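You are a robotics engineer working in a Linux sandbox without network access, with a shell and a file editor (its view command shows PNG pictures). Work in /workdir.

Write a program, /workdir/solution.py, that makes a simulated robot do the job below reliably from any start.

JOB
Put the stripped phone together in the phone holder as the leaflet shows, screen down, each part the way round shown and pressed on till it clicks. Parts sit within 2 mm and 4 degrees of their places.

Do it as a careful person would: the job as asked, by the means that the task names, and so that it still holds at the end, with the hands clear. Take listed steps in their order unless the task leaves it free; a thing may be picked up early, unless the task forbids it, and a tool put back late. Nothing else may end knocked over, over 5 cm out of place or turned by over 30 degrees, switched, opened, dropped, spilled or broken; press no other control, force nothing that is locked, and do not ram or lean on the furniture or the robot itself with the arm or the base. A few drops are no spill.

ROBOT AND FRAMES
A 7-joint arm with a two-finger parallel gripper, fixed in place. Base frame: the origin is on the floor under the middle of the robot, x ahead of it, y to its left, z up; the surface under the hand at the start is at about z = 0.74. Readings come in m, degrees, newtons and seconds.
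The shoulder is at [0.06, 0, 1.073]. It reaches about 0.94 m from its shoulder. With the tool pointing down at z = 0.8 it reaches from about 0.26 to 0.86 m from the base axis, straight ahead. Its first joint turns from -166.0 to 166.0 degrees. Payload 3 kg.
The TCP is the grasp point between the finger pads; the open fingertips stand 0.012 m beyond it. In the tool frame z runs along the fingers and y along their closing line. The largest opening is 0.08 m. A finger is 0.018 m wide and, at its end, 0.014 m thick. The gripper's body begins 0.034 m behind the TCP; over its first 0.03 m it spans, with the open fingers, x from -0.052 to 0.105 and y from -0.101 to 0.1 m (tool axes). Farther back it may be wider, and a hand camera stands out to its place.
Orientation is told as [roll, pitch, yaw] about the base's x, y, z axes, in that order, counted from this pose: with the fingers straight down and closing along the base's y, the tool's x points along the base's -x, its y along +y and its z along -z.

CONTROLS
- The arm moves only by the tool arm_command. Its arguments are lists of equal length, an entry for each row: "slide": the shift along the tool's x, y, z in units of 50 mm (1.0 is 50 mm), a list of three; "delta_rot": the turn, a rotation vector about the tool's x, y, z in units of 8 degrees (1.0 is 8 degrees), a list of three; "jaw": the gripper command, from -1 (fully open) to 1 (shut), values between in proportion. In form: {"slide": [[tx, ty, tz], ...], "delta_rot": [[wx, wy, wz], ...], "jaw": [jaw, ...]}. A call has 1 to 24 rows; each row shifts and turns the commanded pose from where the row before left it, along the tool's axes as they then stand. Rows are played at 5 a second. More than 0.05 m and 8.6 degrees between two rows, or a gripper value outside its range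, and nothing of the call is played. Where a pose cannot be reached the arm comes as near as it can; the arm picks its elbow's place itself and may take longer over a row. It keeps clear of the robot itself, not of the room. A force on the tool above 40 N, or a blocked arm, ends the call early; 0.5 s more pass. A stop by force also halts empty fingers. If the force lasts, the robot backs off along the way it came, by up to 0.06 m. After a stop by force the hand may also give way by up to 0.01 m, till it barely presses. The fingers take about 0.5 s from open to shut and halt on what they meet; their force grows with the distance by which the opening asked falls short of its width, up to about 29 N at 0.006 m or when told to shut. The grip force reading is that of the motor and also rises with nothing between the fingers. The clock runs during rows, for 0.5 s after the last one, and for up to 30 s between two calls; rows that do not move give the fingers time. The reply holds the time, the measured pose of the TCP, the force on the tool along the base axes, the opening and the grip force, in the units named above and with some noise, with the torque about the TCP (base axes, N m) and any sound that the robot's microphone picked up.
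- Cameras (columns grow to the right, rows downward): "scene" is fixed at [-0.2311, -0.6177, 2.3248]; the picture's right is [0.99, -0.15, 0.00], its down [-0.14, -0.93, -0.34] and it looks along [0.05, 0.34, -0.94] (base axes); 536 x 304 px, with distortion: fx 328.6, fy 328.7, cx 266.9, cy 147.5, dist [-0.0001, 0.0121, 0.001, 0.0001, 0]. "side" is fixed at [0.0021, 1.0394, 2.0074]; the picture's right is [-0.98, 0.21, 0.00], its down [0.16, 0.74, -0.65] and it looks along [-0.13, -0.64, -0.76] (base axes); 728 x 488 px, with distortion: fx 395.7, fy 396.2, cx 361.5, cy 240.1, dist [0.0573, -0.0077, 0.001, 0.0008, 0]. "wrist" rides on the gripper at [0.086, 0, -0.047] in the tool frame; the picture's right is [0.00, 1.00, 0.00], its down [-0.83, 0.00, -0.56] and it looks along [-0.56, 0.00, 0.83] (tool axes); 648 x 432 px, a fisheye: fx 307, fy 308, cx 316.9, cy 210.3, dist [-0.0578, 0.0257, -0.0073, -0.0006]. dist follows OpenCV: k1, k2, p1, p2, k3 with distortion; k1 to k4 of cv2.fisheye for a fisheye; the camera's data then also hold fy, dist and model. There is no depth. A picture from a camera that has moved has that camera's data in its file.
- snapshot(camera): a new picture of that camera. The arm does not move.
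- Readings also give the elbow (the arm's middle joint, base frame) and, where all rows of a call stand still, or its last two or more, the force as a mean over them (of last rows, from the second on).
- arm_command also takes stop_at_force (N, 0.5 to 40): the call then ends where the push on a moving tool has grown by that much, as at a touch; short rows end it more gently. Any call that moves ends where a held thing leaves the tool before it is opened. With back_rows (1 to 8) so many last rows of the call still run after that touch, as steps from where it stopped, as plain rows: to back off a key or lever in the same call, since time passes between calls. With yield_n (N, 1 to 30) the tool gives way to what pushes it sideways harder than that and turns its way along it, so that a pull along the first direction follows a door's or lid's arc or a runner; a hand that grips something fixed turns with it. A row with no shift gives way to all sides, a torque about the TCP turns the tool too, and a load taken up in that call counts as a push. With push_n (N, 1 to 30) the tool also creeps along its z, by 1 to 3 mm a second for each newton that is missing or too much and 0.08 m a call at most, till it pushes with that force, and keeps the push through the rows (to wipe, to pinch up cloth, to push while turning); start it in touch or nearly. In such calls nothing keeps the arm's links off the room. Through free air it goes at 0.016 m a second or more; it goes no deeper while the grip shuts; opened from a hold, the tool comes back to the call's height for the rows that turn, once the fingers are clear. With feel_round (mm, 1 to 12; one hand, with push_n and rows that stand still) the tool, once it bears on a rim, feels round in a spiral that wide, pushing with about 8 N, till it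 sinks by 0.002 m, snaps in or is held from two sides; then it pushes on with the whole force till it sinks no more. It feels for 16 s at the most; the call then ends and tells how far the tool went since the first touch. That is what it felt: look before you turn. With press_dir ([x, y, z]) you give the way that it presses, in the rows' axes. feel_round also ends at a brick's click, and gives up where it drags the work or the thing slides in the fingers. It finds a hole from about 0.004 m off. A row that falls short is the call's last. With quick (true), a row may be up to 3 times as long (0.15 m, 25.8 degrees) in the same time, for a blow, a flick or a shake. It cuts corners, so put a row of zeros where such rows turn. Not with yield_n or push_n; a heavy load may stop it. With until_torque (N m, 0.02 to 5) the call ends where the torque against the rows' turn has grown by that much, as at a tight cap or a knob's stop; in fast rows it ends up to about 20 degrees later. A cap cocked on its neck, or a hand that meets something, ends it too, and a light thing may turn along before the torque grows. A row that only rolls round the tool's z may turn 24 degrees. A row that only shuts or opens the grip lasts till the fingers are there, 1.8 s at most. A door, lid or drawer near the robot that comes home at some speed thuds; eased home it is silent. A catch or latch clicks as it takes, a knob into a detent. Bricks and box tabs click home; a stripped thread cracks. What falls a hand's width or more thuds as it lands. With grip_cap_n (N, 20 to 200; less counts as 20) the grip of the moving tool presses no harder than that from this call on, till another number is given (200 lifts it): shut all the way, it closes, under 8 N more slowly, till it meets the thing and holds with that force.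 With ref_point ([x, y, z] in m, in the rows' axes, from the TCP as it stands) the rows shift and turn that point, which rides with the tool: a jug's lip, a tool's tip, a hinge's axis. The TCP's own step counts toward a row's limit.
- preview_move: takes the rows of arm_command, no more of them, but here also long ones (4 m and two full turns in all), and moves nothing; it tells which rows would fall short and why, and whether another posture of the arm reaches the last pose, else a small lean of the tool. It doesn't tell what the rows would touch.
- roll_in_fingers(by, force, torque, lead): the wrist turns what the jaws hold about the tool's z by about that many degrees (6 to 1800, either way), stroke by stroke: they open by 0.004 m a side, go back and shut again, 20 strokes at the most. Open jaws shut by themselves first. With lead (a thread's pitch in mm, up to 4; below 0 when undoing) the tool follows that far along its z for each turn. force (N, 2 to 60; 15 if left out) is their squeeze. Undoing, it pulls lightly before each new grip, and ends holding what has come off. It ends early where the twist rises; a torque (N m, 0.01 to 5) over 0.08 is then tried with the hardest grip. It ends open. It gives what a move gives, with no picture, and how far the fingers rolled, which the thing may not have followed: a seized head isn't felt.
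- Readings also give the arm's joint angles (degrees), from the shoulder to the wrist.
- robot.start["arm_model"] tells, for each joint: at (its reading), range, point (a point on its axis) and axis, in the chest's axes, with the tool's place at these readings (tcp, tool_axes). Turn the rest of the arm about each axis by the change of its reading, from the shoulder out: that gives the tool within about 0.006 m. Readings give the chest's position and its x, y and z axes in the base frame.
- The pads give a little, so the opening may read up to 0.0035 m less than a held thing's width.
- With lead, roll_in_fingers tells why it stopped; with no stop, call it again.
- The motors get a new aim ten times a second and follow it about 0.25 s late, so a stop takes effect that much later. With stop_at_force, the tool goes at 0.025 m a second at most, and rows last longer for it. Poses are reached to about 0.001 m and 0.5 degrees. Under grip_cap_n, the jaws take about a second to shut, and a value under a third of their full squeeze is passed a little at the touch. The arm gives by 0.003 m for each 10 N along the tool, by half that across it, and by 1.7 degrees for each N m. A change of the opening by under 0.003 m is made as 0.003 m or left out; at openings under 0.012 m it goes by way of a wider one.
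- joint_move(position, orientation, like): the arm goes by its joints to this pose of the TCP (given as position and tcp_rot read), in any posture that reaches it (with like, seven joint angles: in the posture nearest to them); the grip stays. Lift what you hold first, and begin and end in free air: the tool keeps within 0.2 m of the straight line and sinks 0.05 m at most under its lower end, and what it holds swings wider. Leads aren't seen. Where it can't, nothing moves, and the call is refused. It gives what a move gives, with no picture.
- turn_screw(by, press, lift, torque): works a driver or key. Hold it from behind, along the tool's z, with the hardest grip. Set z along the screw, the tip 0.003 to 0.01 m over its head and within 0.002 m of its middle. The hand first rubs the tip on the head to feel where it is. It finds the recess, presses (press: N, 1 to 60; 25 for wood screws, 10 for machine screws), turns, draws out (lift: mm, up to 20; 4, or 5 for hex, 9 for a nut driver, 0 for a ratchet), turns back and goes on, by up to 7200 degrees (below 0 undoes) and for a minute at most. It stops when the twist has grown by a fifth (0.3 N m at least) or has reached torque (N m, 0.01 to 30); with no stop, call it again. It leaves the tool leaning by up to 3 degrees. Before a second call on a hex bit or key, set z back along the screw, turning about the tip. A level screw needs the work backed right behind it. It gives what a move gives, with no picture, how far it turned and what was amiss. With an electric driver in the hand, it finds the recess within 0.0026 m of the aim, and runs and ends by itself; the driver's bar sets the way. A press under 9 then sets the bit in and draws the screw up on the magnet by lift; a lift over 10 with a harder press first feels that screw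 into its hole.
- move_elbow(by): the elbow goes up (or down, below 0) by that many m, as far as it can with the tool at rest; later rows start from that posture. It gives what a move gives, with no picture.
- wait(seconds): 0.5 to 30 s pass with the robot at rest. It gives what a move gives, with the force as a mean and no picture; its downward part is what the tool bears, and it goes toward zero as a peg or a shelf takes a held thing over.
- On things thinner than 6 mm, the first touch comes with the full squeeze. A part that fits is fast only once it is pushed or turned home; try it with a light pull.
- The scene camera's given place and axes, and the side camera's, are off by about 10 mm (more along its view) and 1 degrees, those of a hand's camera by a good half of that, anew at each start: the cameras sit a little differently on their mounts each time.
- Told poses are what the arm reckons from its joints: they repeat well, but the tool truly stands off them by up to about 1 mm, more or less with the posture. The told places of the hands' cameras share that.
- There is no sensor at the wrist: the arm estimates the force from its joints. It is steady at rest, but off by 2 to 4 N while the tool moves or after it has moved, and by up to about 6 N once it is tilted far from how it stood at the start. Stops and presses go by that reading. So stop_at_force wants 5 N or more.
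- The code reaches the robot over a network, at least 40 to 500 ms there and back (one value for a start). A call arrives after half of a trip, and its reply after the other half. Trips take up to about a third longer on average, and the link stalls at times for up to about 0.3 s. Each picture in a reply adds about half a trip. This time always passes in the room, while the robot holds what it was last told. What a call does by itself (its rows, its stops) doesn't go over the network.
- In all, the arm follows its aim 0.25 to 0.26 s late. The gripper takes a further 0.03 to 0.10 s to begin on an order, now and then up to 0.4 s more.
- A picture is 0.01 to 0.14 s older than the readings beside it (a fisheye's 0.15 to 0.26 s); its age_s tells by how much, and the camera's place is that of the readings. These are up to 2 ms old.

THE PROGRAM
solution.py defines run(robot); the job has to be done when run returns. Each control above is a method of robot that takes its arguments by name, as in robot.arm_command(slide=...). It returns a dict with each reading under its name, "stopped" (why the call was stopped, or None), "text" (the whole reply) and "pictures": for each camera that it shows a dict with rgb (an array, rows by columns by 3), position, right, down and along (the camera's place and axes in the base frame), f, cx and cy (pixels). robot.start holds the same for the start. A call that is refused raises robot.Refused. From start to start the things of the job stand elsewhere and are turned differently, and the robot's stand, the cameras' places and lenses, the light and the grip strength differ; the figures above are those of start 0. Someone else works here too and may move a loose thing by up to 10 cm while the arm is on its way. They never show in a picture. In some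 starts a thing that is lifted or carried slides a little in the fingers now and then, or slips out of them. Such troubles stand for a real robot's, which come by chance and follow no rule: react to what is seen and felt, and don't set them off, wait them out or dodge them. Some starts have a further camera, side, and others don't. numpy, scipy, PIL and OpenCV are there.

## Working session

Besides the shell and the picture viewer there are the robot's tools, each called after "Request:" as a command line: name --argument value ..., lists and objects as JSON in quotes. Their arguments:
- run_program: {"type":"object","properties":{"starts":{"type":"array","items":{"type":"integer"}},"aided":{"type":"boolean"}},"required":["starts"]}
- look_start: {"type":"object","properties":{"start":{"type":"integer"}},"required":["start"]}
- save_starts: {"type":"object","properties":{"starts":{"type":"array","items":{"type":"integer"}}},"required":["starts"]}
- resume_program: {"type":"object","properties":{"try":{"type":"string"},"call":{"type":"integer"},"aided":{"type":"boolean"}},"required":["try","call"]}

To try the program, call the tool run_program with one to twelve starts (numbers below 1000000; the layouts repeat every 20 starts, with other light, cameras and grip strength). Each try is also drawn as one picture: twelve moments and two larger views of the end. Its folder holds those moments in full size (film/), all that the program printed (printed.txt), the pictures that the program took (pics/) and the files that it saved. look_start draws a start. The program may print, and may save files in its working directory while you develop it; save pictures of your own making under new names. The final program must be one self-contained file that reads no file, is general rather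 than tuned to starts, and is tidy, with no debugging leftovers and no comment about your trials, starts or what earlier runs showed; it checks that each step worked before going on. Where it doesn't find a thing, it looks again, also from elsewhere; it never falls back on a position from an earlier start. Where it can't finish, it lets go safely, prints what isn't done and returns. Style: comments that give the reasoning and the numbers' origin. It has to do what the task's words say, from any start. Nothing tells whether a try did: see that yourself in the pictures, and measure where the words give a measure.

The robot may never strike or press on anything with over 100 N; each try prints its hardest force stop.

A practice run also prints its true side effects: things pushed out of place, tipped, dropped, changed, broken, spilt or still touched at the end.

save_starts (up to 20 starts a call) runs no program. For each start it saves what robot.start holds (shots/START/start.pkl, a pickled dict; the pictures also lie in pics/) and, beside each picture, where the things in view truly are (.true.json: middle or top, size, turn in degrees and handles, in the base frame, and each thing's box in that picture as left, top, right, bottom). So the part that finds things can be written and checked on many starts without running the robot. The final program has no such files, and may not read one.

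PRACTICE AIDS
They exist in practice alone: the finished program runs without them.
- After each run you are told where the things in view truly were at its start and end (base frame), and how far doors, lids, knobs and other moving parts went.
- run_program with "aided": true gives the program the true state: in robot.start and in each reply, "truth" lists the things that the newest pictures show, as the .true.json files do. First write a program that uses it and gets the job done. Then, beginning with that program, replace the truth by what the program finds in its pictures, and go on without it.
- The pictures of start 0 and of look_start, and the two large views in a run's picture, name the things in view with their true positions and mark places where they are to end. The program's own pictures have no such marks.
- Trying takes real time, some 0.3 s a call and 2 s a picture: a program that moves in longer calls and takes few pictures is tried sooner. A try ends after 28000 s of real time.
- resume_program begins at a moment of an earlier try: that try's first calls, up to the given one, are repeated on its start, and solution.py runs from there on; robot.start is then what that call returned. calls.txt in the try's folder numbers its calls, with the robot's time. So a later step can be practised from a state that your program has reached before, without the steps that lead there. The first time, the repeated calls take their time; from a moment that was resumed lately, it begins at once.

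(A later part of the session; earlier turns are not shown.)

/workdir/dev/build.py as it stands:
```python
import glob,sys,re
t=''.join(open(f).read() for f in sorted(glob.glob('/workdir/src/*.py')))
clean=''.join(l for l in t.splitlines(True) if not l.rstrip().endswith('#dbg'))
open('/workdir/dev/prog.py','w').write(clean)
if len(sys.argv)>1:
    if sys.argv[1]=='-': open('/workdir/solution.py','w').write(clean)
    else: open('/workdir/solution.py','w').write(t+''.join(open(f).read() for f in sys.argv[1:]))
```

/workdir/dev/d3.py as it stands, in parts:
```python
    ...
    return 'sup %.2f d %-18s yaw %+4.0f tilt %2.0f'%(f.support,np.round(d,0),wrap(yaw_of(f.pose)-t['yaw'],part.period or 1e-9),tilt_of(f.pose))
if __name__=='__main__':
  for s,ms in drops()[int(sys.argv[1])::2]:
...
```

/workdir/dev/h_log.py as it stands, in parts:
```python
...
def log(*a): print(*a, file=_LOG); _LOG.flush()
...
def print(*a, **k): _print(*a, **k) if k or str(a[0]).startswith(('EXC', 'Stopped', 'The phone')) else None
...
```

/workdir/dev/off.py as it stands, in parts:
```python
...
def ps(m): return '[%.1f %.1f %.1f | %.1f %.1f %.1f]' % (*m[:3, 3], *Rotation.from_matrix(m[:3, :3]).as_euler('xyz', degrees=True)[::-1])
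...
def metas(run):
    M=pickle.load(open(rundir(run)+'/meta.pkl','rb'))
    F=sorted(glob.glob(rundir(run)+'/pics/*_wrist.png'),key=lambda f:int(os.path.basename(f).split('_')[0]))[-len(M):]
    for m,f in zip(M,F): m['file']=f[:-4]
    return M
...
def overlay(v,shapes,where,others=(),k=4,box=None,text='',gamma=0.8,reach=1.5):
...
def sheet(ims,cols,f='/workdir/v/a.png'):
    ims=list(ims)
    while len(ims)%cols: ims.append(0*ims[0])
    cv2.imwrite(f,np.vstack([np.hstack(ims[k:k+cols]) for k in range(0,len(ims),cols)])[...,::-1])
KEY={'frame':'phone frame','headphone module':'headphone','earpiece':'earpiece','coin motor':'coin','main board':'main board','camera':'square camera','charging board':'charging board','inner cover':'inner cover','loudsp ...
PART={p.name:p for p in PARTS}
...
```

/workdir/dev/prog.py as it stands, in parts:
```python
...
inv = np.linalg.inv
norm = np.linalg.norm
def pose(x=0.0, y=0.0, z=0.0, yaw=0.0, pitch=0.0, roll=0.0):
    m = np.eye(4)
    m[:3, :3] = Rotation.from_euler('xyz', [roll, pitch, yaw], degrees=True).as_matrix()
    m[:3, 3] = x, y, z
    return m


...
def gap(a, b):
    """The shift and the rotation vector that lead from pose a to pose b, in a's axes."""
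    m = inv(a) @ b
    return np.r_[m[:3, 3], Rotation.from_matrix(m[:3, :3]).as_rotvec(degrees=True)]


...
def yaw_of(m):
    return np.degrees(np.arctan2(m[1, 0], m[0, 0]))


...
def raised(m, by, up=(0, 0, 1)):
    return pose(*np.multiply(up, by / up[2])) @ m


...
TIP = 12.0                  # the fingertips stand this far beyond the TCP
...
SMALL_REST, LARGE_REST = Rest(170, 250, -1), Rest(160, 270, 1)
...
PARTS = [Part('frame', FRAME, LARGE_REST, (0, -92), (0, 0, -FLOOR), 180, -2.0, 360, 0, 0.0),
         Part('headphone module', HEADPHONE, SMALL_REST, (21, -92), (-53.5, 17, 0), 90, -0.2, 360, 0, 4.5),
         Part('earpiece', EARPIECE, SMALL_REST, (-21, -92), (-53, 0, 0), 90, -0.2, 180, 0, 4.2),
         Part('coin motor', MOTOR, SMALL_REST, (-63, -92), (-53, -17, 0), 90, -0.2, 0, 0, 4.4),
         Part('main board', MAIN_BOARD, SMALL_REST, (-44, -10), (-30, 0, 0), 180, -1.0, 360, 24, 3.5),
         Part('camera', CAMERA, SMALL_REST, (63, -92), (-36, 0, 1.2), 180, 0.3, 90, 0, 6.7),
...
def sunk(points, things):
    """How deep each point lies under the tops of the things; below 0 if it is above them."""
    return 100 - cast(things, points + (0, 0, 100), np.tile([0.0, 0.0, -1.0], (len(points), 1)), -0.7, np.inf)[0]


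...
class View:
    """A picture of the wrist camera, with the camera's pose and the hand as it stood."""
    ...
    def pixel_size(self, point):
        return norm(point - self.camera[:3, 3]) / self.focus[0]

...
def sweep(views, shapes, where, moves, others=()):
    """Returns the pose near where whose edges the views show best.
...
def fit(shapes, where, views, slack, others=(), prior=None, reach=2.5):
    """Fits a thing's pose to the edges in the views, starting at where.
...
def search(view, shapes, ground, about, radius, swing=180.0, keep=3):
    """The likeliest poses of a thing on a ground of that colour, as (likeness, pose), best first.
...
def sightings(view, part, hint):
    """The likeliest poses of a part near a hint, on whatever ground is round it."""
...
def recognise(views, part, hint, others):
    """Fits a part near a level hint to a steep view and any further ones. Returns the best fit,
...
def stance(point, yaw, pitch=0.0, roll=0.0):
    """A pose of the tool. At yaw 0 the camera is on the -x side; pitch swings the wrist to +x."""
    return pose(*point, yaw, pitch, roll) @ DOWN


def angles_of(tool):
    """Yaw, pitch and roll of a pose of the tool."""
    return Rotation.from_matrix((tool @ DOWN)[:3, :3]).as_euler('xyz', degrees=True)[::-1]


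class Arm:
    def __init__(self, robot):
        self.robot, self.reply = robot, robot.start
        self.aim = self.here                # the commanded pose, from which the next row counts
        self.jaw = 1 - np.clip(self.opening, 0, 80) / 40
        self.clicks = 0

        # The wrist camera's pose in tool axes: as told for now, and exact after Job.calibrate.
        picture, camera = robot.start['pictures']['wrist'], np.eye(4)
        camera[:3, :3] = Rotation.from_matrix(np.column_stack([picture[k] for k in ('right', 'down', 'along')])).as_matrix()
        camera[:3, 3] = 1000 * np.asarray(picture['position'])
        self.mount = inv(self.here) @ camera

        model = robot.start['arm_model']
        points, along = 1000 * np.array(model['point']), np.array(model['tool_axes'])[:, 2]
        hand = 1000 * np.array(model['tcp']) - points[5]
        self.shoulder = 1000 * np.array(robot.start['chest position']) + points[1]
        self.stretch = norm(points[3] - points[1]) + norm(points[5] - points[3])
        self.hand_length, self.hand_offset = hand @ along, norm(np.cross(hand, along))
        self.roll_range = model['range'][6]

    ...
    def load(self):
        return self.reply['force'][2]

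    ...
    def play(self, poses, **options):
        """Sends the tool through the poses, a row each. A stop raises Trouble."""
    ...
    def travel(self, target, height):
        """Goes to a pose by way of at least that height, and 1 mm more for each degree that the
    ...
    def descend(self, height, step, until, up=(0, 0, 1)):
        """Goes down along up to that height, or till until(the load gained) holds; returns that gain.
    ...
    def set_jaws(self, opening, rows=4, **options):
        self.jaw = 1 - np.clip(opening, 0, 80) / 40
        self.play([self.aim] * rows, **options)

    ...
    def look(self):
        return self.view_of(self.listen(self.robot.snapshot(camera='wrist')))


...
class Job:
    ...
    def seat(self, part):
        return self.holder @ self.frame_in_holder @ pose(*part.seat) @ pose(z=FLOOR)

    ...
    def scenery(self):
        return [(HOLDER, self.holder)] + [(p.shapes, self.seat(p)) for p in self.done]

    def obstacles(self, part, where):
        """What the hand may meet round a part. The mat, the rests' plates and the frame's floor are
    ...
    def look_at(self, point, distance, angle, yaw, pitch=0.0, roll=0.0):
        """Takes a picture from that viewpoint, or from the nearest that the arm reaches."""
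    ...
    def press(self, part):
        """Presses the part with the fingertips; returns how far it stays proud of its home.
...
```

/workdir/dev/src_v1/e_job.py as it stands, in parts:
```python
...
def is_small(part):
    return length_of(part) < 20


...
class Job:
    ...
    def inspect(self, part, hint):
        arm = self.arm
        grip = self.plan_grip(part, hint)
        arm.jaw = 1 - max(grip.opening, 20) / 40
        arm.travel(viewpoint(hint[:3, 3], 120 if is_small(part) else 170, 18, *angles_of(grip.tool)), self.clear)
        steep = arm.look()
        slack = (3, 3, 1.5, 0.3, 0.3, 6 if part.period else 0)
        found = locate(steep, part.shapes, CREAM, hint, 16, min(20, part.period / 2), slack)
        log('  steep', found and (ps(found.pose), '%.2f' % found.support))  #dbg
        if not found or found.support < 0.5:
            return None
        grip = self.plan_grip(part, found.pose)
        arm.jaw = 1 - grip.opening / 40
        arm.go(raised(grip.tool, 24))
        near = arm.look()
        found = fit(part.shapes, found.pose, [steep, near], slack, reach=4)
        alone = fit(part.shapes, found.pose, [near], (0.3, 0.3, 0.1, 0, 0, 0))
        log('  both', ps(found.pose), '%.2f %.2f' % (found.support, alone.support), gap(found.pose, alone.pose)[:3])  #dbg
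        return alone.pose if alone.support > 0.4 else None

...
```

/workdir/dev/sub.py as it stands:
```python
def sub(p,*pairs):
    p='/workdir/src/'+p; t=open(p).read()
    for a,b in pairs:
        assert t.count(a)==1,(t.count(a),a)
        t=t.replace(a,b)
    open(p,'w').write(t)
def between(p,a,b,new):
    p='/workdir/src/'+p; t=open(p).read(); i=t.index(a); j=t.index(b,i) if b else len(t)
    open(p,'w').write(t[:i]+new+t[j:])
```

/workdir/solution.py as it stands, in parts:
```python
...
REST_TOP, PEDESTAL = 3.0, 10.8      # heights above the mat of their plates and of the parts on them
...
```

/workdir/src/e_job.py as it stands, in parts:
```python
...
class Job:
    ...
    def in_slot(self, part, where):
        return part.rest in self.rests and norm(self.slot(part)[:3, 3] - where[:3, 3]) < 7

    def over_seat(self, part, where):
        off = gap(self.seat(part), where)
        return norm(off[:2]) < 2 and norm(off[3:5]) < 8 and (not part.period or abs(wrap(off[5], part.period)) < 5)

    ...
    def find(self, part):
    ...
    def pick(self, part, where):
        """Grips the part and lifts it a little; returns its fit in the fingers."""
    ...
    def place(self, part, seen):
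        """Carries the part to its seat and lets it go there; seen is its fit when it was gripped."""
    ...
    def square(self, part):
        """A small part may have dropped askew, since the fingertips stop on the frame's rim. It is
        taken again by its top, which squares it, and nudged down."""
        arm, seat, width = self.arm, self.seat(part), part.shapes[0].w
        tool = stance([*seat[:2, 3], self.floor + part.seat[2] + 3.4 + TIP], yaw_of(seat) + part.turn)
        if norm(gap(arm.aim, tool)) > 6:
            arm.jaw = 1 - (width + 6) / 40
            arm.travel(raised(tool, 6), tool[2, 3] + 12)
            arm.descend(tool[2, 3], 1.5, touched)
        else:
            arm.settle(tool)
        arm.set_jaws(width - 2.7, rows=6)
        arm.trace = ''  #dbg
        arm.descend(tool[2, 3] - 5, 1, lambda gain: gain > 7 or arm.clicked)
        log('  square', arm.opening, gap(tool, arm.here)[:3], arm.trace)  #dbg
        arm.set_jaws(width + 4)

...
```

```bash
cd /workdir && cat > dev/d9.py <<'EOF'
from off import *
M=metas('037_start209'); 
def told(f):
    p=json.load(open(f+'.json')); c=np.eye(4); c[:3,:3]=Rotation.from_matrix(np.column_stack([p[k] for k in ('right','down','along')])).as_matrix(); c[:3,3]=1e3*np.array(p['position']); return c
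tm=inv(M[5]['tool'])@told(M[5]['file'])
st=[m for m in M if m['part']=='earpiece' and m['label']=='bottom'][0]; ex=st['extra']; mount=st['mount']
def V(k,opening=20):
    f='/workdir/runs/036_start209/pics/%03d_wrist'%k; pic=json.load(open(f+'.json')); pic['rgb']=cv2.imread(f+'.png')[...,::-1]
    return View(pic,told(f)@inv(tm),opening,mount)
job=Job.__new__(Job); job.holder=ex['holder']; job.frame_in_holder=ex['frame']; job.floor=ex['floor']; job.done=PARTS[:2]
job.rests={r:ex['rests'][r.side] for r in (SMALL_REST,LARGE_REST)}
P=PARTS[2]; seat=job.seat(P)
ks=sorted(int(os.path.basename(f).split('_')[0]) for f in glob.glob('/workdir/runs/036_start209/pics/*_wrist.png'))
if __name__=='__main__':
    others=job.scenery(); a,b=V(245),V(247,16)
    print([(round(s,2),ps(inv(seat)@w)) for s,w in sightings(a,P,seat)])
    print([(round(s,2),ps(inv(seat)@w)) for s,w in search(a,P.shapes,None,seat,16,90,3)])
    f,m=recognise([a],P,seat,others); print('one',ps(inv(seat)@f.pose),f.support)
    ims=[overlay(a,P.shapes,f.pose,others,k=360)]
    f,m=recognise([a,b],P,seat,others); print('two',ps(inv(seat)@f.pose),f.support,m)
    ims+=[overlay(v,P.shapes,f.pose,others,k=360) for v in (a,b)]
    w=sweep([a],P.shapes,seat@pose(z=1),np.diag((3,3,0,0,0,45)),others); f=fit(P.shapes,w,[a,b],(2,2,0.5,2,2,6),others); print('sweep',ps(inv(seat)@f.pose),f.support,[fit(P.shapes,f.pose,[v],(.5,.5,0,0,0,0),others).support for v in (a,b)])
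    ims+=[overlay(v,P.shapes,f.pose,others,k=360) for v in (a,b)]
    sheet(ims,5)
    for k in [357, 393, 551, 656, 704, 856, 936, 957, 986, 1139, 1161]:
        i=ks.index(k); b=V(k,16); a=V(ks[i-1])
        g=b.tool@pose(z=TIP+24); hint=pose(*g[:3,3],angles_of(b.tool)[0]-90)
        for j in (1,2):
            a=V(ks[i-j]); 
            if abs(a.pixel_size(hint[:3,3])*307-120)<15: break
        oth=job.scenery() if norm(hint[:2,3]-job.holder[:2,3])<153 else []
        f,m=recognise([a,V(ks[i-j+1],16)],P,hint,oth)
        print(k,j,ps(inv(job.holder)@f.pose),'%.2f %.2f'%(f.support,m),'sunk %.1f'%sunk(f.pose[None,:3,3],job.obstacles(P,f.pose))[0])
EOF
python dev/build.py; cd dev && python d9.py
```

```text
[(0.43, '[-5.5 0.8 0.0 | -0.0 0.0 0.0]'), (0.35, '[-5.8 7.4 0.0 | -0.0 0.0 0.0]')]
[]
one [-5.6 4.5 5.8 | -9.4 22.0 -27.2] 0.49547571245920496
two [-5.1 4.0 8.8 | -1.0 5.8 -34.7] 0.49710628763212955 0.9250533165175412
sweep [3.2 1.5 0.9 | -0.1 -1.1 -0.5] 0.24595944033889 [np.float64(0.47535090479389974), np.float64(0.13080554017899795)]
357 1 [-248.9 -24.6 16.5 | 162.6 0.0 0.0] 0.71 1.34 sunk -2.0
393 1 [-250.0 -27.5 9.5 | 72.1 -14.5 -0.9] 0.65 1.33 sunk 5.0
551 1 [24.4 15.5 30.0 | 89.5 0.0 -0.0] 0.35 0.91 sunk -11.0
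656 1 [161.8 -30.8 28.8 | -8.4 0.0 -0.1] 0.56 1.09 sunk -12.8
704 2 [207.7 9.4 12.6 | 82.5 -0.0 0.1] 0.57 1.10 sunk 3.4
856 1 [-184.3 -74.6 12.1 | -103.6 36.0 5.0] 0.64 1.28 sunk 3.1
936 1 [166.1 -15.3 11.8 | -98.3 0.1 -0.1] 0.62 1.07 sunk 4.3
957 1 [165.5 -13.7 26.6 | -7.9 0.0 0.0] 0.60 0.99 sunk -10.5
986 1 [167.3 -13.1 39.9 | -98.7 -0.1 0.0] 0.55 1.29 sunk -23.9
1139 1 [-250.7 -24.5 10.5 | -16.1 -0.0 0.1] 0.59 1.22 sunk 3.9
1161 1 [-249.2 -25.1 9.9 | 163.5 -12.2 1.3] 0.59 1.20 sunk 4.5/workdir/dev/prog.py:473: RuntimeWarning: invalid value encountered in divide
  return image / norm(image)
```

View /workdir/v/a.png

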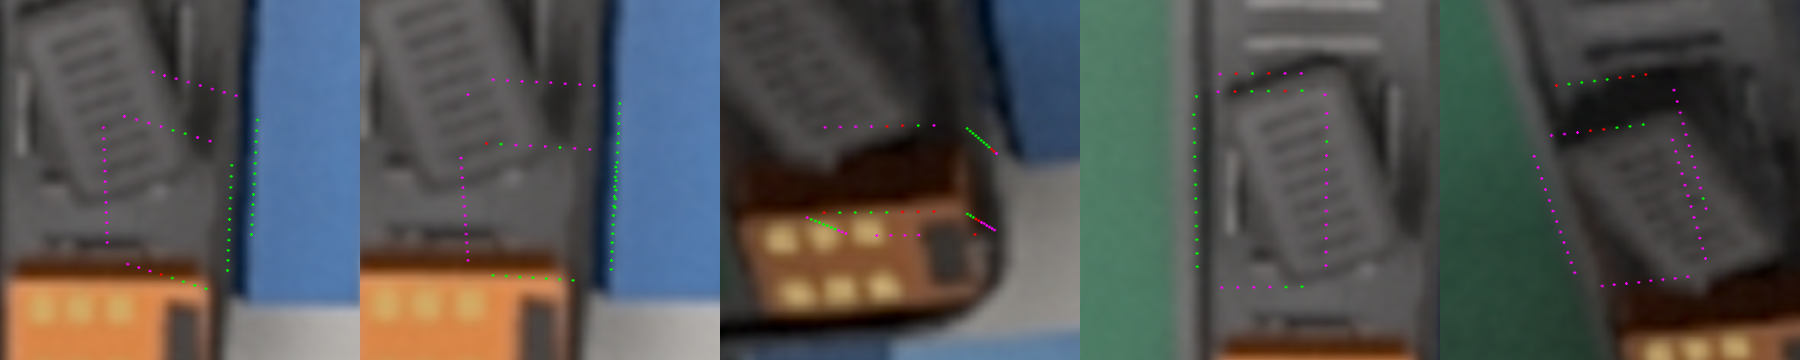

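```bash
cd /workdir && cat > dev/mk_resume.py <<'EOF'
from off import *
M=metas('037_start209')
st=[m for m in M if m['part']=='earpiece' and m['label']=='bottom'][0]; ex=st['extra']
L=lambda m:'np.array(%s)'%np.round(m,6).tolist()
open('/workdir/dev/h_r.py','w').write('''

def _fh(s):
    s.holder, s.frame_in_holder, s.floor, s.arm.mount = %s, %s, %r, %s
    s.rests = {SMALL_REST: %s, LARGE_REST: %s}
    s.done = PARTS[:2]
Job.find_holder = _fh
Job.calibrate = lambda s: None
_init = Arm.__init__
def _init2(s, robot):
    if not robot.start.get('pictures', {}).get('wrist'): robot.start['pictures'] = robot.snapshot(camera='wrist')['pictures']
    _init(s, robot)
Arm.__init__ = _init2
'''%(L(ex['holder']),L(ex['frame']),float(ex['floor']),L(st['mount']),L(ex['rests'][-1]),L(ex['rests'][1])))
EOF
cd dev && python mk_resume.py && cat > h_r1.py <<'EOF'

def _exp(s, part):
    part, arm = PARTS[2], s.arm
    seat = s.seat(part); arm.look()
    for k in range(4):
        tool = stance([*seat[:2, 3], s.floor + 3.4 + TIP], yaw_of(seat) + part.turn)
        arm.jaw = 1 - 18 / 40
        arm.travel(raised(tool, 6), tool[2, 3] + 12); arm.descend(tool[2, 3], 1.5, touched)
        arm.set_jaws(5.4, rows=6); log('closed', arm.opening, arm.reply['grip_force'], arm.load, gap(tool, arm.here)); arm.look()
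        arm.play([arm.aim] * 5); log('later', arm.opening)
        if arm.grips and arm.opening < 8: break
        arm.set_jaws(14); arm.look()
    arm.trace = ''; arm.descend(tool[2, 3] - 5, 1, lambda gain: gain > 7 or arm.clicked); log(arm.trace); arm.set_jaws(12)
    log(s.press(part), arm.clicked); s.look_at(seat[:3, 3], 120, 18, yaw_of(seat) + 90)
    raise RuntimeError('enough')
Job.mount_part = _exp
EOF
cd .. && python dev/build.py dev/h_log.py dev/h_r.py dev/h_r1.py
```

```text
(no output)
```

Request:
resume_program --try "036_start209" --call 205 --aided true

```text
start 209: the program ran to its end; ended at 405 s after 30 calls; force stops 0; side effects: none; picture: runs/039_start209/film.png
truly, at the start (base frame, m): phone frame middle [0.624, 0.264, 0.754], turned -53.0 degrees; coin motor middle [0.281, 0.588, 0.753], turned -61.0 degrees; grilled earpiece middle [0.301, 0.551, 0.753], turned -61.0 degrees; headphone module middle [0.321, 0.515, 0.753], turned -61.0 degrees; phone main board middle [0.361, 0.612, 0.753], turned -61.0 degrees; square camera middle [0.342, 0.478, 0.754], turned -61.0 degrees; narrow charging board middle [0.402, 0.538, 0.753], turned -61.0 degrees; inner cover middle [0.444, 0.652, 0.753], turned -61.0 degrees; long loudspeaker middle [0.483, 0.582, 0.754], turned -61.0 degrees; flat battery middle [0.698, 0.319, 0.754], turned -53.0 degrees; phone back shell middle [0.772, 0.374, 0.755], turned -53.0 degrees; large parts rest middle [0.698, 0.319, 0.749], turned -53.0 degrees; small parts rest middle [0.392, 0.577, 0.748], turned -61.0 degrees
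truly, at the end (base frame, m): phone frame middle [0.575, 0.455, 0.76], turned -45.0 degrees; grilled earpiece middle [0.537, 0.493, 0.763], turned -44.0 degrees; headphone module middle [0.549, 0.505, 0.763], turned -45.0 degrees; phone main board middle [0.361, 0.612, 0.753], turned -61.0 degrees; narrow charging board middle [0.402, 0.538, 0.753], turned -61.0 degrees; inner cover middle [0.444, 0.652, 0.753], turned -61.0 degrees; long loudspeaker middle [0.483, 0.582, 0.754], turned -61.0 degrees; flat battery middle [0.698, 0.319, 0.754], turned -53.0 degrees; phone back shell middle [0.772, 0.374, 0.755], turned -53.0 degrees; small parts rest middle [0.392, 0.577, 0.748], turned -61.0 degrees; phone leaflet middle [0.756, 0.714, 0.873], turned -36.0 degrees; large parts rest middle [0.698, 0.319, 0.749], turned -53.0 degrees; blue phone middle [0.365, 0.832, 0.769], turned -45.0 degrees; charging lead middle [0.19, 0.664, 0.742]; large plug middle [0.226, 0.77, 0.744], turned -45.0 degrees
EXC RuntimeError: enough
```

```bash
cd /workdir && grep -v '^  File\|^    [a-z_]' runs/039_start209/log.txt | cut -c1-170 | head -30
```

```text
closed 6.7 27.3 1.4 [-0.49 -0.29  0.1  -0.2  -0.1  -0.31]
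      truth grilled earpiece [538, 493, 766] (-44.0, 1)
later 6.7
3.8:0 3.4:2 3.3:4 3.3:6 3.3:7 
      #23 arm_command: heard: snap
  press 2.2:0 1.3:0 0.1:2* 0.0:5 0.0:7 -0.1:9
-0.10000000000002274 True
      truth grilled earpiece [537, 493, 763] (-44.0, 0)
Traceback (most recent call last):
RuntimeError: enough

calls 30 time 255
```

```bash
cd /workdir && python - <<'EOF'
import glob,re
for f in sorted(glob.glob('runs/03[0-5]_*/log.txt')):
    t=open(f).read()
    for m in re.finditer(r'==== (headphone|earpiece|coin|camera).*?(?=\n====|\Z)',t,re.S):
        L=m.group(0).splitlines(); first=True
        for i,l in enumerate(L):
            if l.startswith('  recognised'):
                z=re.findall(r'-?\d+\.\d+',l)
                nxt=[x for x in L[i+1:i+9] if x.startswith(('  gripped','  doubted','  inspect','  TROUBLE','  press'))][:1]
                if not 9.5<float(z[2])<12.5 or not first:
                    if float(z[6])>=0.5: print(f.split('/')[1],m.group(1),*z,(nxt or [''])[0][:32])
                if float(z[6])>=0.5: first=False
EOF
```

```text
Traceback (most recent call last):
  File "<stdin>", line 10, in <module>
IndexError: list index out of range
```

```bash
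cd /workdir && python - <<'EOF'
import glob,re
for f in sorted(glob.glob('runs/03[0-5]_*/log.txt')):
    t=open(f).read()
    for m in re.finditer(r'==== (headphone|earpiece|coin|camera).*?(?=\n====|\Z)',t,re.S):
        L=m.group(0).splitlines(); first=True
        for i,l in enumerate(L):
            if l.startswith('  recognised'):
                z=re.findall(r'-?\d+\.\d+',l)
                if len(z)<7: continue
                nxt=[x for x in L[i+1:i+9] if x.startswith(('  gripped','  doubted','  inspect','  TROUBLE','  press'))][:1]
                if not 9.5<float(z[2])<12.5 or not first:
                    if float(z[6])>=0.5: print(f.split('/')[1],m.group(1),*z,(nxt or [''])[0][:32])
                if float(z[6])>=0.5: first=False
EOF
```

```text
030_start100 headphone -0.3 -103.8 -0.2 0.6 0.0 -0.0 0.83 1.70   gripped 11.5 of 12.5, 17 N, lo
030_start113 headphone 0.1 -105.0 0.2 0.3 0.0 0.0 0.86 1.75   gripped 11.4 of 12.5, 18 N, lo
030_start114 headphone 0.6 -104.8 0.4 2.3 -0.0 -0.0 0.83 1.70   gripped 11.4 of 12.5, 19 N, lo
030_start18 earpiece -0.3 -104.9 -0.1 1.1 -0.0 -0.1 0.71 1.56   gripped 6.8 of 8.1, 28 N, load
030_start8 camera -1.1 -104.4 0.1 -0.9 0.0 -0.0 0.78 1.70   gripped 9.9 of 11.1, 18 N, loa
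030_start9 headphone -0.2 -106.5 0.5 0.4 0.0 -0.0 0.80 1.67   gripped 11.5 of 12.5, 20 N, lo
031_start123 coin -257.0 -124.1 12.5 9.6 0.0 -0.1 0.70 1.36   gripped 9.6 of 11.0, 24 N, loa
031_start125 camera -148.6 7.9 9.6 -12.2 -0.1 0.0 0.52 1.09   doubted
031_start125 camera -157.7 -17.7 6.5 -11.2 1.8 -8.1 0.50 1.13   doubted
031_start127 headphone -0.7 -105.6 0.1 -1.5 0.0 -0.0 0.89 1.79   gripped 11.2 of 12.5, 19 N, lo
031_start128 earpiece -248.6 -82.4 13.6 3.8 0.1 -0.1 0.77 1.68   gripped 6.9 of 8.1, 21 N, load
031_start128 coin -290.1 -85.6 14.8 3.5 0.0 -0.1 0.79 1.47   gripped 9.7 of 11.0, 17 N, loa
032_start130 headphone -0.2 -104.5 0.6 0.3 0.0 -0.0 0.78 1.65   gripped 11.5 of 12.5, 16 N, lo
032_start130 camera -1.9 -104.9 0.2 -0.4 0.1 -0.0 0.78 1.67   gripped 9.9 of 11.1, 19 N, loa
032_start134 headphone -261.9 -147.3 14.8 82.3 -2.2 -40.8 0.71 1.43   doubted
032_start134 headphone -222.8 -153.3 11.7 -7.8 -0.0 -0.0 0.69 1.48   gripped 11.4 of 12.5, 18 N, lo
032_start135 earpiece -230.5 -67.2 11.3 -8.0 -0.1 -0.1 0.88 1.81   gripped 6.9 of 8.1, 28 N, load
032_start138 headphone -163.6 -166.9 10.8 6.2 -0.1 -0.0 0.99 1.85   gripped 11.2 of 12.5, 18 N, lo
033_start140 headphone -248.4 -127.9 14.8 91.7 -1.9 -38.6 0.55 1.14   doubted
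033_start140 headphone -208.7 -126.5 11.8 1.9 -0.0 -0.1 0.88 1.73   gripped 11.4 of 12.5, 17 N, lo
033_start140 camera -191.2 -59.8 6.4 1.1 -0.1 0.1 0.50 1.11   doubted
033_start142 headphone 0.5 -105.8 -0.3 4.1 -0.0 0.0 0.84 1.70   gripped 11.4 of 12.5, 17 N, lo
033_start143 headphone -174.4 -109.0 10.8 10.6 0.0 -0.0 0.89 1.68   gripped 11.5 of 12.5, 18 N, lo
033_start148 camera -1.4 -105.1 0.4 -0.2 0.1 0.0 0.92 1.85   gripped 9.6 of 11.1, 17 N, loa
033_start149 headphone -221.5 -137.0 11.5 -15.6 0.0 0.0 0.91 1.76   gripped 11.4 of 12.5, 18 N, lo
034_start150 headphone -223.6 -104.4 12.2 -14.9 -0.1 -0.0 0.94 1.78   gripped 11.4 of 12.5, 18 N, lo
034_start150 earpiece -0.2 -104.1 -0.9 0.3 0.0 0.0 0.99 1.77   gripped 6.9 of 8.1, 24 N, load
034_start151 headphone -160.5 -79.4 11.0 13.0 0.0 -0.0 0.92 1.75   gripped 11.4 of 12.5, 19 N, lo
034_start155 coin -0.3 -104.7 -0.2 -0.0 -0.0 -0.0 0.97 1.79   gripped 9.9 of 11.0, 20 N, loa
034_start155 camera -1.3 -105.2 0.5 -0.5 -0.0 0.0 0.77 1.65   gripped 9.9 of 11.1, 18 N, loa
034_start156 camera -3.2 -104.6 -6.5 -0.5 0.1 -0.0 0.63 1.47   doubted
034_start156 camera -1.9 -104.8 -2.8 -0.5 0.0 0.1 0.71 1.51   gripped 9.8 of 11.1, 20 N, loa
034_start159 headphone -193.1 -91.3 11.6 -11.5 0.0 -0.1 0.91 1.77   gripped 11.4 of 12.5, 17 N, lo
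034_start159 camera -0.1 -105.6 -0.8 -0.9 0.0 -0.0 0.79 1.69   gripped 9.6 of 11.1, 21 N, loa
035_start161 headphone -219.3 -87.0 11.7 -5.1 0.0 0.0 0.92 1.80   gripped 11.2 of 12.5, 19 N, lo
035_start161 coin -304.1 -79.0 10.9 -5.1 -0.0 -0.1 0.89 1.55   gripped 10.3 of 11.0, 8 N, loa
035_start161 coin -304.7 -77.8 10.7 -5.1 -0.0 -0.0 0.86 1.69   gripped 9.7 of 11.0, 20 N, loa
035_start163 coin -258.5 -123.2 10.6 10.0 -0.0 -0.1 0.74 1.35   gripped 9.7 of 11.0, 22 N, loa
035_start163 camera -132.6 -102.4 10.8 9.6 -0.0 0.1 0.56 1.49   gripped 9.5 of 11.1, 26 N, loa
035_start164 coin 0.2 -110.1 0.2 -0.0 0.0 0.0 0.87 1.77   gripped 9.9 of 11.0, 21 N, loa
035_start165 coin -272.5 -60.0 10.9 -11.3 -0.1 -0.0 0.79 1.45   gripped 9.8 of 11.0, 22 N, loa
035_start165 camera -147.4 9.1 10.5 -11.9 -0.2 -0.0 0.50 1.06   doubted
035_start165 camera 23.1 0.3 18.3 -0.3 0.1 -0.0 0.62 1.05   doubted
035_start165 camera 234.0 -16.8 12.3 -23.7 -0.1 -0.1 0.59 1.01   doubted
035_start167 earpiece 0.0 -104.6 -0.0 0.7 0.1 0.0 0.96 1.77   gripped 6.7 of 8.1, 29 N, load
035_start167 coin -367.3 -93.4 0.2 0.0 0.0 0.1 0.58 0.97   doubted
035_start167 coin -79.8 40.0 5.2 -0.1 5.2 -3.2 0.55 0.95   doubted
035_start167 coin 76.0 36.8 9.3 -0.1 -2.3 -9.2 0.58 0.99   doubted
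035_start167 coin -79.8 -41.6 6.2 0.1 3.6 -19.3 0.56 0.98   doubted
035_start167 coin 75.5 -44.0 7.5 -0.1 -0.0 -25.9 0.64 1.09   gripped 9.2 of 11.0, 0 N, load
035_start167 coin 76.0 37.0 9.0 0.0 1.9 -5.6 0.54 0.96   doubted
035_start167 coin -367.4 -93.4 0.1 0.0 0.0 0.1 0.61 1.00   gripped 10.5 of 11.0, 19 N, lo
```

```bash
cd /workdir && grep -n "pushed" src/e_job.py dev/h_*.py; sed -n '/A small part is much like/,/grip = self.plan_grip/p;/def put_in/,/raise GiveUp/p' src/e_job.py
```

```text
src/e_job.py:75:        self.pushed = False                 # whether it has been pressed as it lies, so that it needs a new grip
src/e_job.py:314:        arm, self.pushed = self.arm, False
src/e_job.py:507:        if self.pushed or self.last_seen is None or not (is_small(part) and self.over_seat(part, self.last_seen)):
src/e_job.py:509:            if self.pushed or not self.over_seat(part, where):
src/e_job.py:511:        self.last_seen, self.pushed = self.seat(part), True
src/e_job.py:528:        self.last_seen, self.failed, self.slides, self.pushed, arm.clicks = None, [], 0, False, 0
        # A small part is much like the other three, or a chip on a board. So away from its own place
        # it has to fit well, to lie where nothing else does, and to fit better than the others.
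        obstacles, rivals = self.obstacles(part, found.pose), [p for p in PARTS if is_small(p) and p is not part]
        if is_small(part) and not self.in_slot(part, found.pose) and (
                found.support < 0.6 or sunk(found.pose[None, :3, 3], obstacles)[0] > 2.5
                or any(recognise(views, rival, hint, others)[1] > merit for rival in rivals)):
            log('  doubted')  #dbg
            return None
        grip = self.plan_grip(part, found.pose, obstacles)
    def put_in(self, part):
        """One attempt at a part; raises Trouble unless it ends up home."""
        arm = self.arm
        # A part that has slipped out right over its seat needs no more than the press. A small dark
        # one hardly shows there, so the fingers feel for it instead.
        if self.pushed or self.last_seen is None or not (is_small(part) and self.over_seat(part, self.last_seen)):
            where = self.find(part)
            if self.pushed or not self.over_seat(part, where):
                self.place(part, self.pick(part, where))
        self.last_seen, self.pushed = self.seat(part), True
        if is_small(part) and part.period and not arm.clicked:
            self.square(part)
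        proud = self.press(part)
        log('  RESULT', part.name, 'proud %.1f' % proud, arm.clicked)  #dbg
        if arm.clicked:
            return
        # The frame has no clips; on the holder's blocks it would stand over 1 mm proud.
        if not -1.5 < proud < (0.6 if self.done else 0.9):
            raise Trouble('it has not gone home')
        found = self.check(part)
        if not self.done:
            self.frame_in_holder, self.floor = pose(*found[:2, 3], PAD_TOP, yaw_of(found)), self.floor + proud

    def mount_part(self, part):
        arm = self.arm
        log('====', part.name, arm.robot.n)  #dbg
        self.last_seen, self.failed, self.slides, self.pushed, arm.clicks = None, [], 0, False, 0
        for attempt in range(ATTEMPTS):
            try:
                if attempt:
                    self.let_go(part)
                if not arm.clicked:
                    self.put_in(part)
                self.done.append(part)
                return
            except (Trouble, arm.robot.Refused) as trouble:
                arm.aim = arm.here
                print('%s: %s' % (part.name, trouble))
                log('  TROUBLE', trouble, arm.robot.n)  #dbg
        raise GiveUp('the %s could not be put in' % part.name)
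```

```bash
cd /workdir/dev && python - <<'EOF'
from sub import *
sub('e_job.py',
('''        self.pushed = False                 # whether it has been pressed as it lies, so that it needs a new grip
''','''        self.presses = 0                    # how often it has been pressed since it was last picked up
'''),
('arm, self.pushed = self.arm, False','arm, self.presses = self.arm, 0'),
('self.last_seen, self.failed, self.slides, self.pushed, arm.clicks = None, [], 0, False, 0','self.last_seen, self.failed, self.slides, self.presses, arm.clicks = None, [], 0, 0, 0'),
('''        # A small part is much like the other three, or a chip on a board. So away from its own place
        # it has to fit well, to lie where nothing else does, and to fit better than the others.
        obstacles, rivals = self.obstacles(part, found.pose), [p for p in PARTS if is_small(p) and p is not part]
        if is_small(part) and not self.in_slot(part, found.pose) and (
                found.support < 0.6 or sunk(found.pose[None, :3, 3], obstacles)[0] > 2.5
                or any(recognise(views, rival, hint, others)[1] > merit for rival in rivals)):
            log('  doubted')  #dbg
            return None
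''','''        obstacles = self.obstacles(part, found.pose)
        if is_small(part) and not self.in_slot(part, found.pose):
            # A small part is much like the other three, a chip or a screw. So away from its own place it
            # has to fit well, very well on top of other things, and better than those three; and it can
            # neither lie inside something nor float higher than a pedestal would hold it.
            height, depth = found.pose[2, 3] - self.holder[2, 3], sunk(found.pose[None, :3, 3], obstacles)[0]
            rivals = [p for p in PARTS if is_small(p) and p is not part]
            if (found.support < 0.6 or height + depth > REST_TOP and merit < 1.35
                    or depth > 2.5 or depth < -6 and height > PEDESTAL + 5
                    or any(recognise(views, rival, hint, others)[1] > merit for rival in rivals)):
                log('  doubted')  #dbg
                return None
'''),
('''        # A part that has slipped out right over its seat needs no more than the press. A small dark
        # one hardly shows there, so the fingers feel for it instead.
        if self.pushed or self.last_seen is None or not (is_small(part) and self.over_seat(part, self.last_seen)):
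            where = self.find(part)
            if self.pushed or not self.over_seat(part, where):
                self.place(part, self.pick(part, where))
        self.last_seen, self.pushed = self.seat(part), True
        if is_small(part) and part.period and not arm.clicked:
            self.square(part)
        proud = self.press(part)
''','''        # A part that has slipped out right over its seat needs no more than the press. A small dark
        # one hardly shows there, so the fingers feel for it instead, up to three times.
        at_seat = self.last_seen is not None and self.over_seat(part, self.last_seen)
        if not (is_small(part) and at_seat and self.presses < 3):
            where = self.find(part)
            if self.presses or not self.over_seat(part, where):
                self.place(part, self.pick(part, where))
        self.last_seen, self.presses = self.seat(part), self.presses + 1
        if is_small(part) and (part.period or self.presses > 1) and not arm.clicked:
            self.square(part)
        proud = self.press(part)
'''),
('''            arm.jaw = 1 - (width + 6) / 40
''','''            arm.jaw = 1 - (width + 10) / 40     # wide enough for it however it is turned
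'''))
EOF
cat > h_r2.py <<'EOF'

# resume in the middle of the earpiece
_mp3 = Job.mount_part
def _mp4(s, part):
    k = PARTS.index(part)
    if k < 2: return
    if k > 3: raise RuntimeError('enough')
    return _mp3(s, part)
Job.mount_part = _mp4
EOF
sed -i 's/037_start209/'"'"'+sys.argv[1]+'"'"'/; s/m\[.part.\]==.earpiece. and m\[.label.\]==.bottom.\]\[0\]/m["part"]=="earpiece" and m["label"]=="inspect"][0]/' mk_resume.py && python mk_resume.py 037_start229 && cd .. && python dev/build.py dev/h_log.py dev/h_r.py dev/h_r2.py && tail -c 900 solution.py
```

```text
 1.578419], [0.011297, -0.570109, 0.821491, -52.793291], [0.0, 0.0, 0.0, 1.0]])
    s.rests = {SMALL_REST: np.array([[0.481949, 0.8762, 0.0, 391.961007], [-0.8762, 0.481949, 0.0, 576.95481], [0.0, 0.0, 1.0, 740.296372], [0.0, 0.0, 0.0, 1.0]]), LARGE_REST: np.array([[0.595014, 0.803716, 0.0, 697.8256], [-0.803716, 0.595014, 0.0, 317.80378], [0.0, 0.0, 1.0, 740.197551], [0.0, 0.0, 0.0, 1.0]])}
    s.done = PARTS[:2]
Job.find_holder = _fh
Job.calibrate = lambda s: None
_init = Arm.__init__
def _init2(s, robot):
    if not robot.start.get('pictures', {}).get('wrist'): robot.start['pictures'] = robot.snapshot(camera='wrist')['pictures']
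    _init(s, robot)
Arm.__init__ = _init2

# resume in the middle of the earpiece
_mp3 = Job.mount_part
def _mp4(s, part):
    k = PARTS.index(part)
    if k < 2: return
    if k > 3: raise RuntimeError('enough')
    return _mp3(s, part)
Job.mount_part = _mp4
```

Request:
resume_program --try "037_start229" --call 148 --aided true

```text
start 229: the program ran to its end; ended at 448 s after 87 calls; force stops 1, the hardest at 40 N; side effects: none; picture: runs/040_start229/film.png
truly, at the start (base frame, m): phone frame middle [0.624, 0.264, 0.754], turned -53.0 degrees; coin motor middle [0.281, 0.588, 0.753], turned -61.0 degrees; grilled earpiece middle [0.301, 0.551, 0.753], turned -61.0 degrees; headphone module middle [0.321, 0.515, 0.753], turned -61.0 degrees; phone main board middle [0.361, 0.612, 0.753], turned -61.0 degrees; square camera middle [0.342, 0.478, 0.754], turned -61.0 degrees; narrow charging board middle [0.402, 0.538, 0.753], turned -61.0 degrees; inner cover middle [0.444, 0.652, 0.753], turned -61.0 degrees; long loudspeaker middle [0.483, 0.582, 0.754], turned -61.0 degrees; flat battery middle [0.698, 0.319, 0.754], turned -53.0 degrees; phone back shell middle [0.772, 0.374, 0.755], turned -53.0 degrees
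truly, at the end (base frame, m): phone frame middle [0.575, 0.455, 0.76], turned -45.0 degrees; coin motor middle [0.525, 0.481, 0.763], turned -45.0 degrees; grilled earpiece middle [0.537, 0.493, 0.763], turned -45.0 degrees; phone main board middle [0.361, 0.613, 0.753], turned -62.0 degrees; narrow charging board middle [0.402, 0.538, 0.753], turned -62.0 degrees; inner cover middle [0.444, 0.653, 0.753], turned -61.0 degrees; long loudspeaker middle [0.483, 0.582, 0.754], turned -61.0 degrees; flat battery middle [0.698, 0.319, 0.754], turned -53.0 degrees; phone back shell middle [0.772, 0.374, 0.755], turned -53.0 degrees; small parts rest middle [0.392, 0.577, 0.748], turned -61.0 degrees; large parts rest middle [0.698, 0.319, 0.749], turned -53.0 degrees; phone leaflet middle [0.756, 0.714, 0.873], turned -36.0 degrees; small plug middle [0.295, 0.698, 0.744], turned -45.0 degrees; charging lead middle [0.19, 0.664, 0.742]; blue phone middle [0.365, 0.832, 0.769], turned -45.0 degrees; large plug middle [0.226, 0.77, 0.744], turned -45.0 degrees
EXC RuntimeError: enough
```

```bash
cd /workdir && grep -v '^  File\|^    [a-z_]' runs/040_start229/log.txt | cut -c1-170 | head -24; python dev/build.py dev/h_log.py
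```

```text
==== earpiece 1
  inspect [-262.2 -124.8 10.5 | -16.1 0.0 0.0] [-260.1 -124.7 9.8 | -17.4 0.0 -0.0] 0.96
  recognised ('[-260.2 -125.0 11.0 | -17.2 0.0 0.0]', '0.92') 1.85
  grip 90 [-0.0 0.0 -0.2 | 90.0 0.0 0.0] opening 16.1 True spare 196
  descent 3.7:1 1.7:1 -0.3:0  [0.08 0.15 0.33]
  gripped 6.9 of 8.1, 28 N, load 1
  in hand [ 0.03 -0.    0.29] [-2.69 -0.51  0.  ] 1.00
      truth grilled earpiece [537, 492, 782] (-45.0, 0)
  watch [-0.02  0.   -0.3 ] [-1.81  0.08 -0.  ] 0.67 opening 6.9
  holder at hover [-0.17  0.22 -0.03  0.    0.   -0.04] 0.77
  down [-0.43 -0.26 -1.45 -0.    0.1   0.01] 11.3:0 10.2:-1 8.0:-1 7.8:1 7.5:3 7.5:5 
      truth phone frame [575, 455, 761] (-45.0, 1)
      truth grilled earpiece [538, 492, 764] (-45.0, 0)
      truth headphone module [550, 505, 763] (-44.0, 1)
  watch [ 0.   -0.    0.01] [-0.03  0.38 -0.01] 0.67 opening 6.9
      #37 arm_command: heard: snap
  square 6.8999999999999995 [ 0.13 -0.05  1.7 ] 4.4:2 4.2:3 3.3:4* 
  press 3.1:-1 1.0:-1 0.2:-0 0.1:2 0.0:4 0.0:6 -0.1:8
  RESULT earpiece proud -0.1 True
==== coin motor 49
      truth phone frame [575, 455, 760] (-45.0, 0)
      truth grilled earpiece [537, 493, 763] (-45.0, 0)
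      truth headphone module [549, 505, 763] (-44.0, 0)
  inspect [-302.3 -113.5 10.5 | -16.1 0.0 0.0] [-303.7 -113.0 11.0 | -16.1 0.0 0.0] 0.93
```

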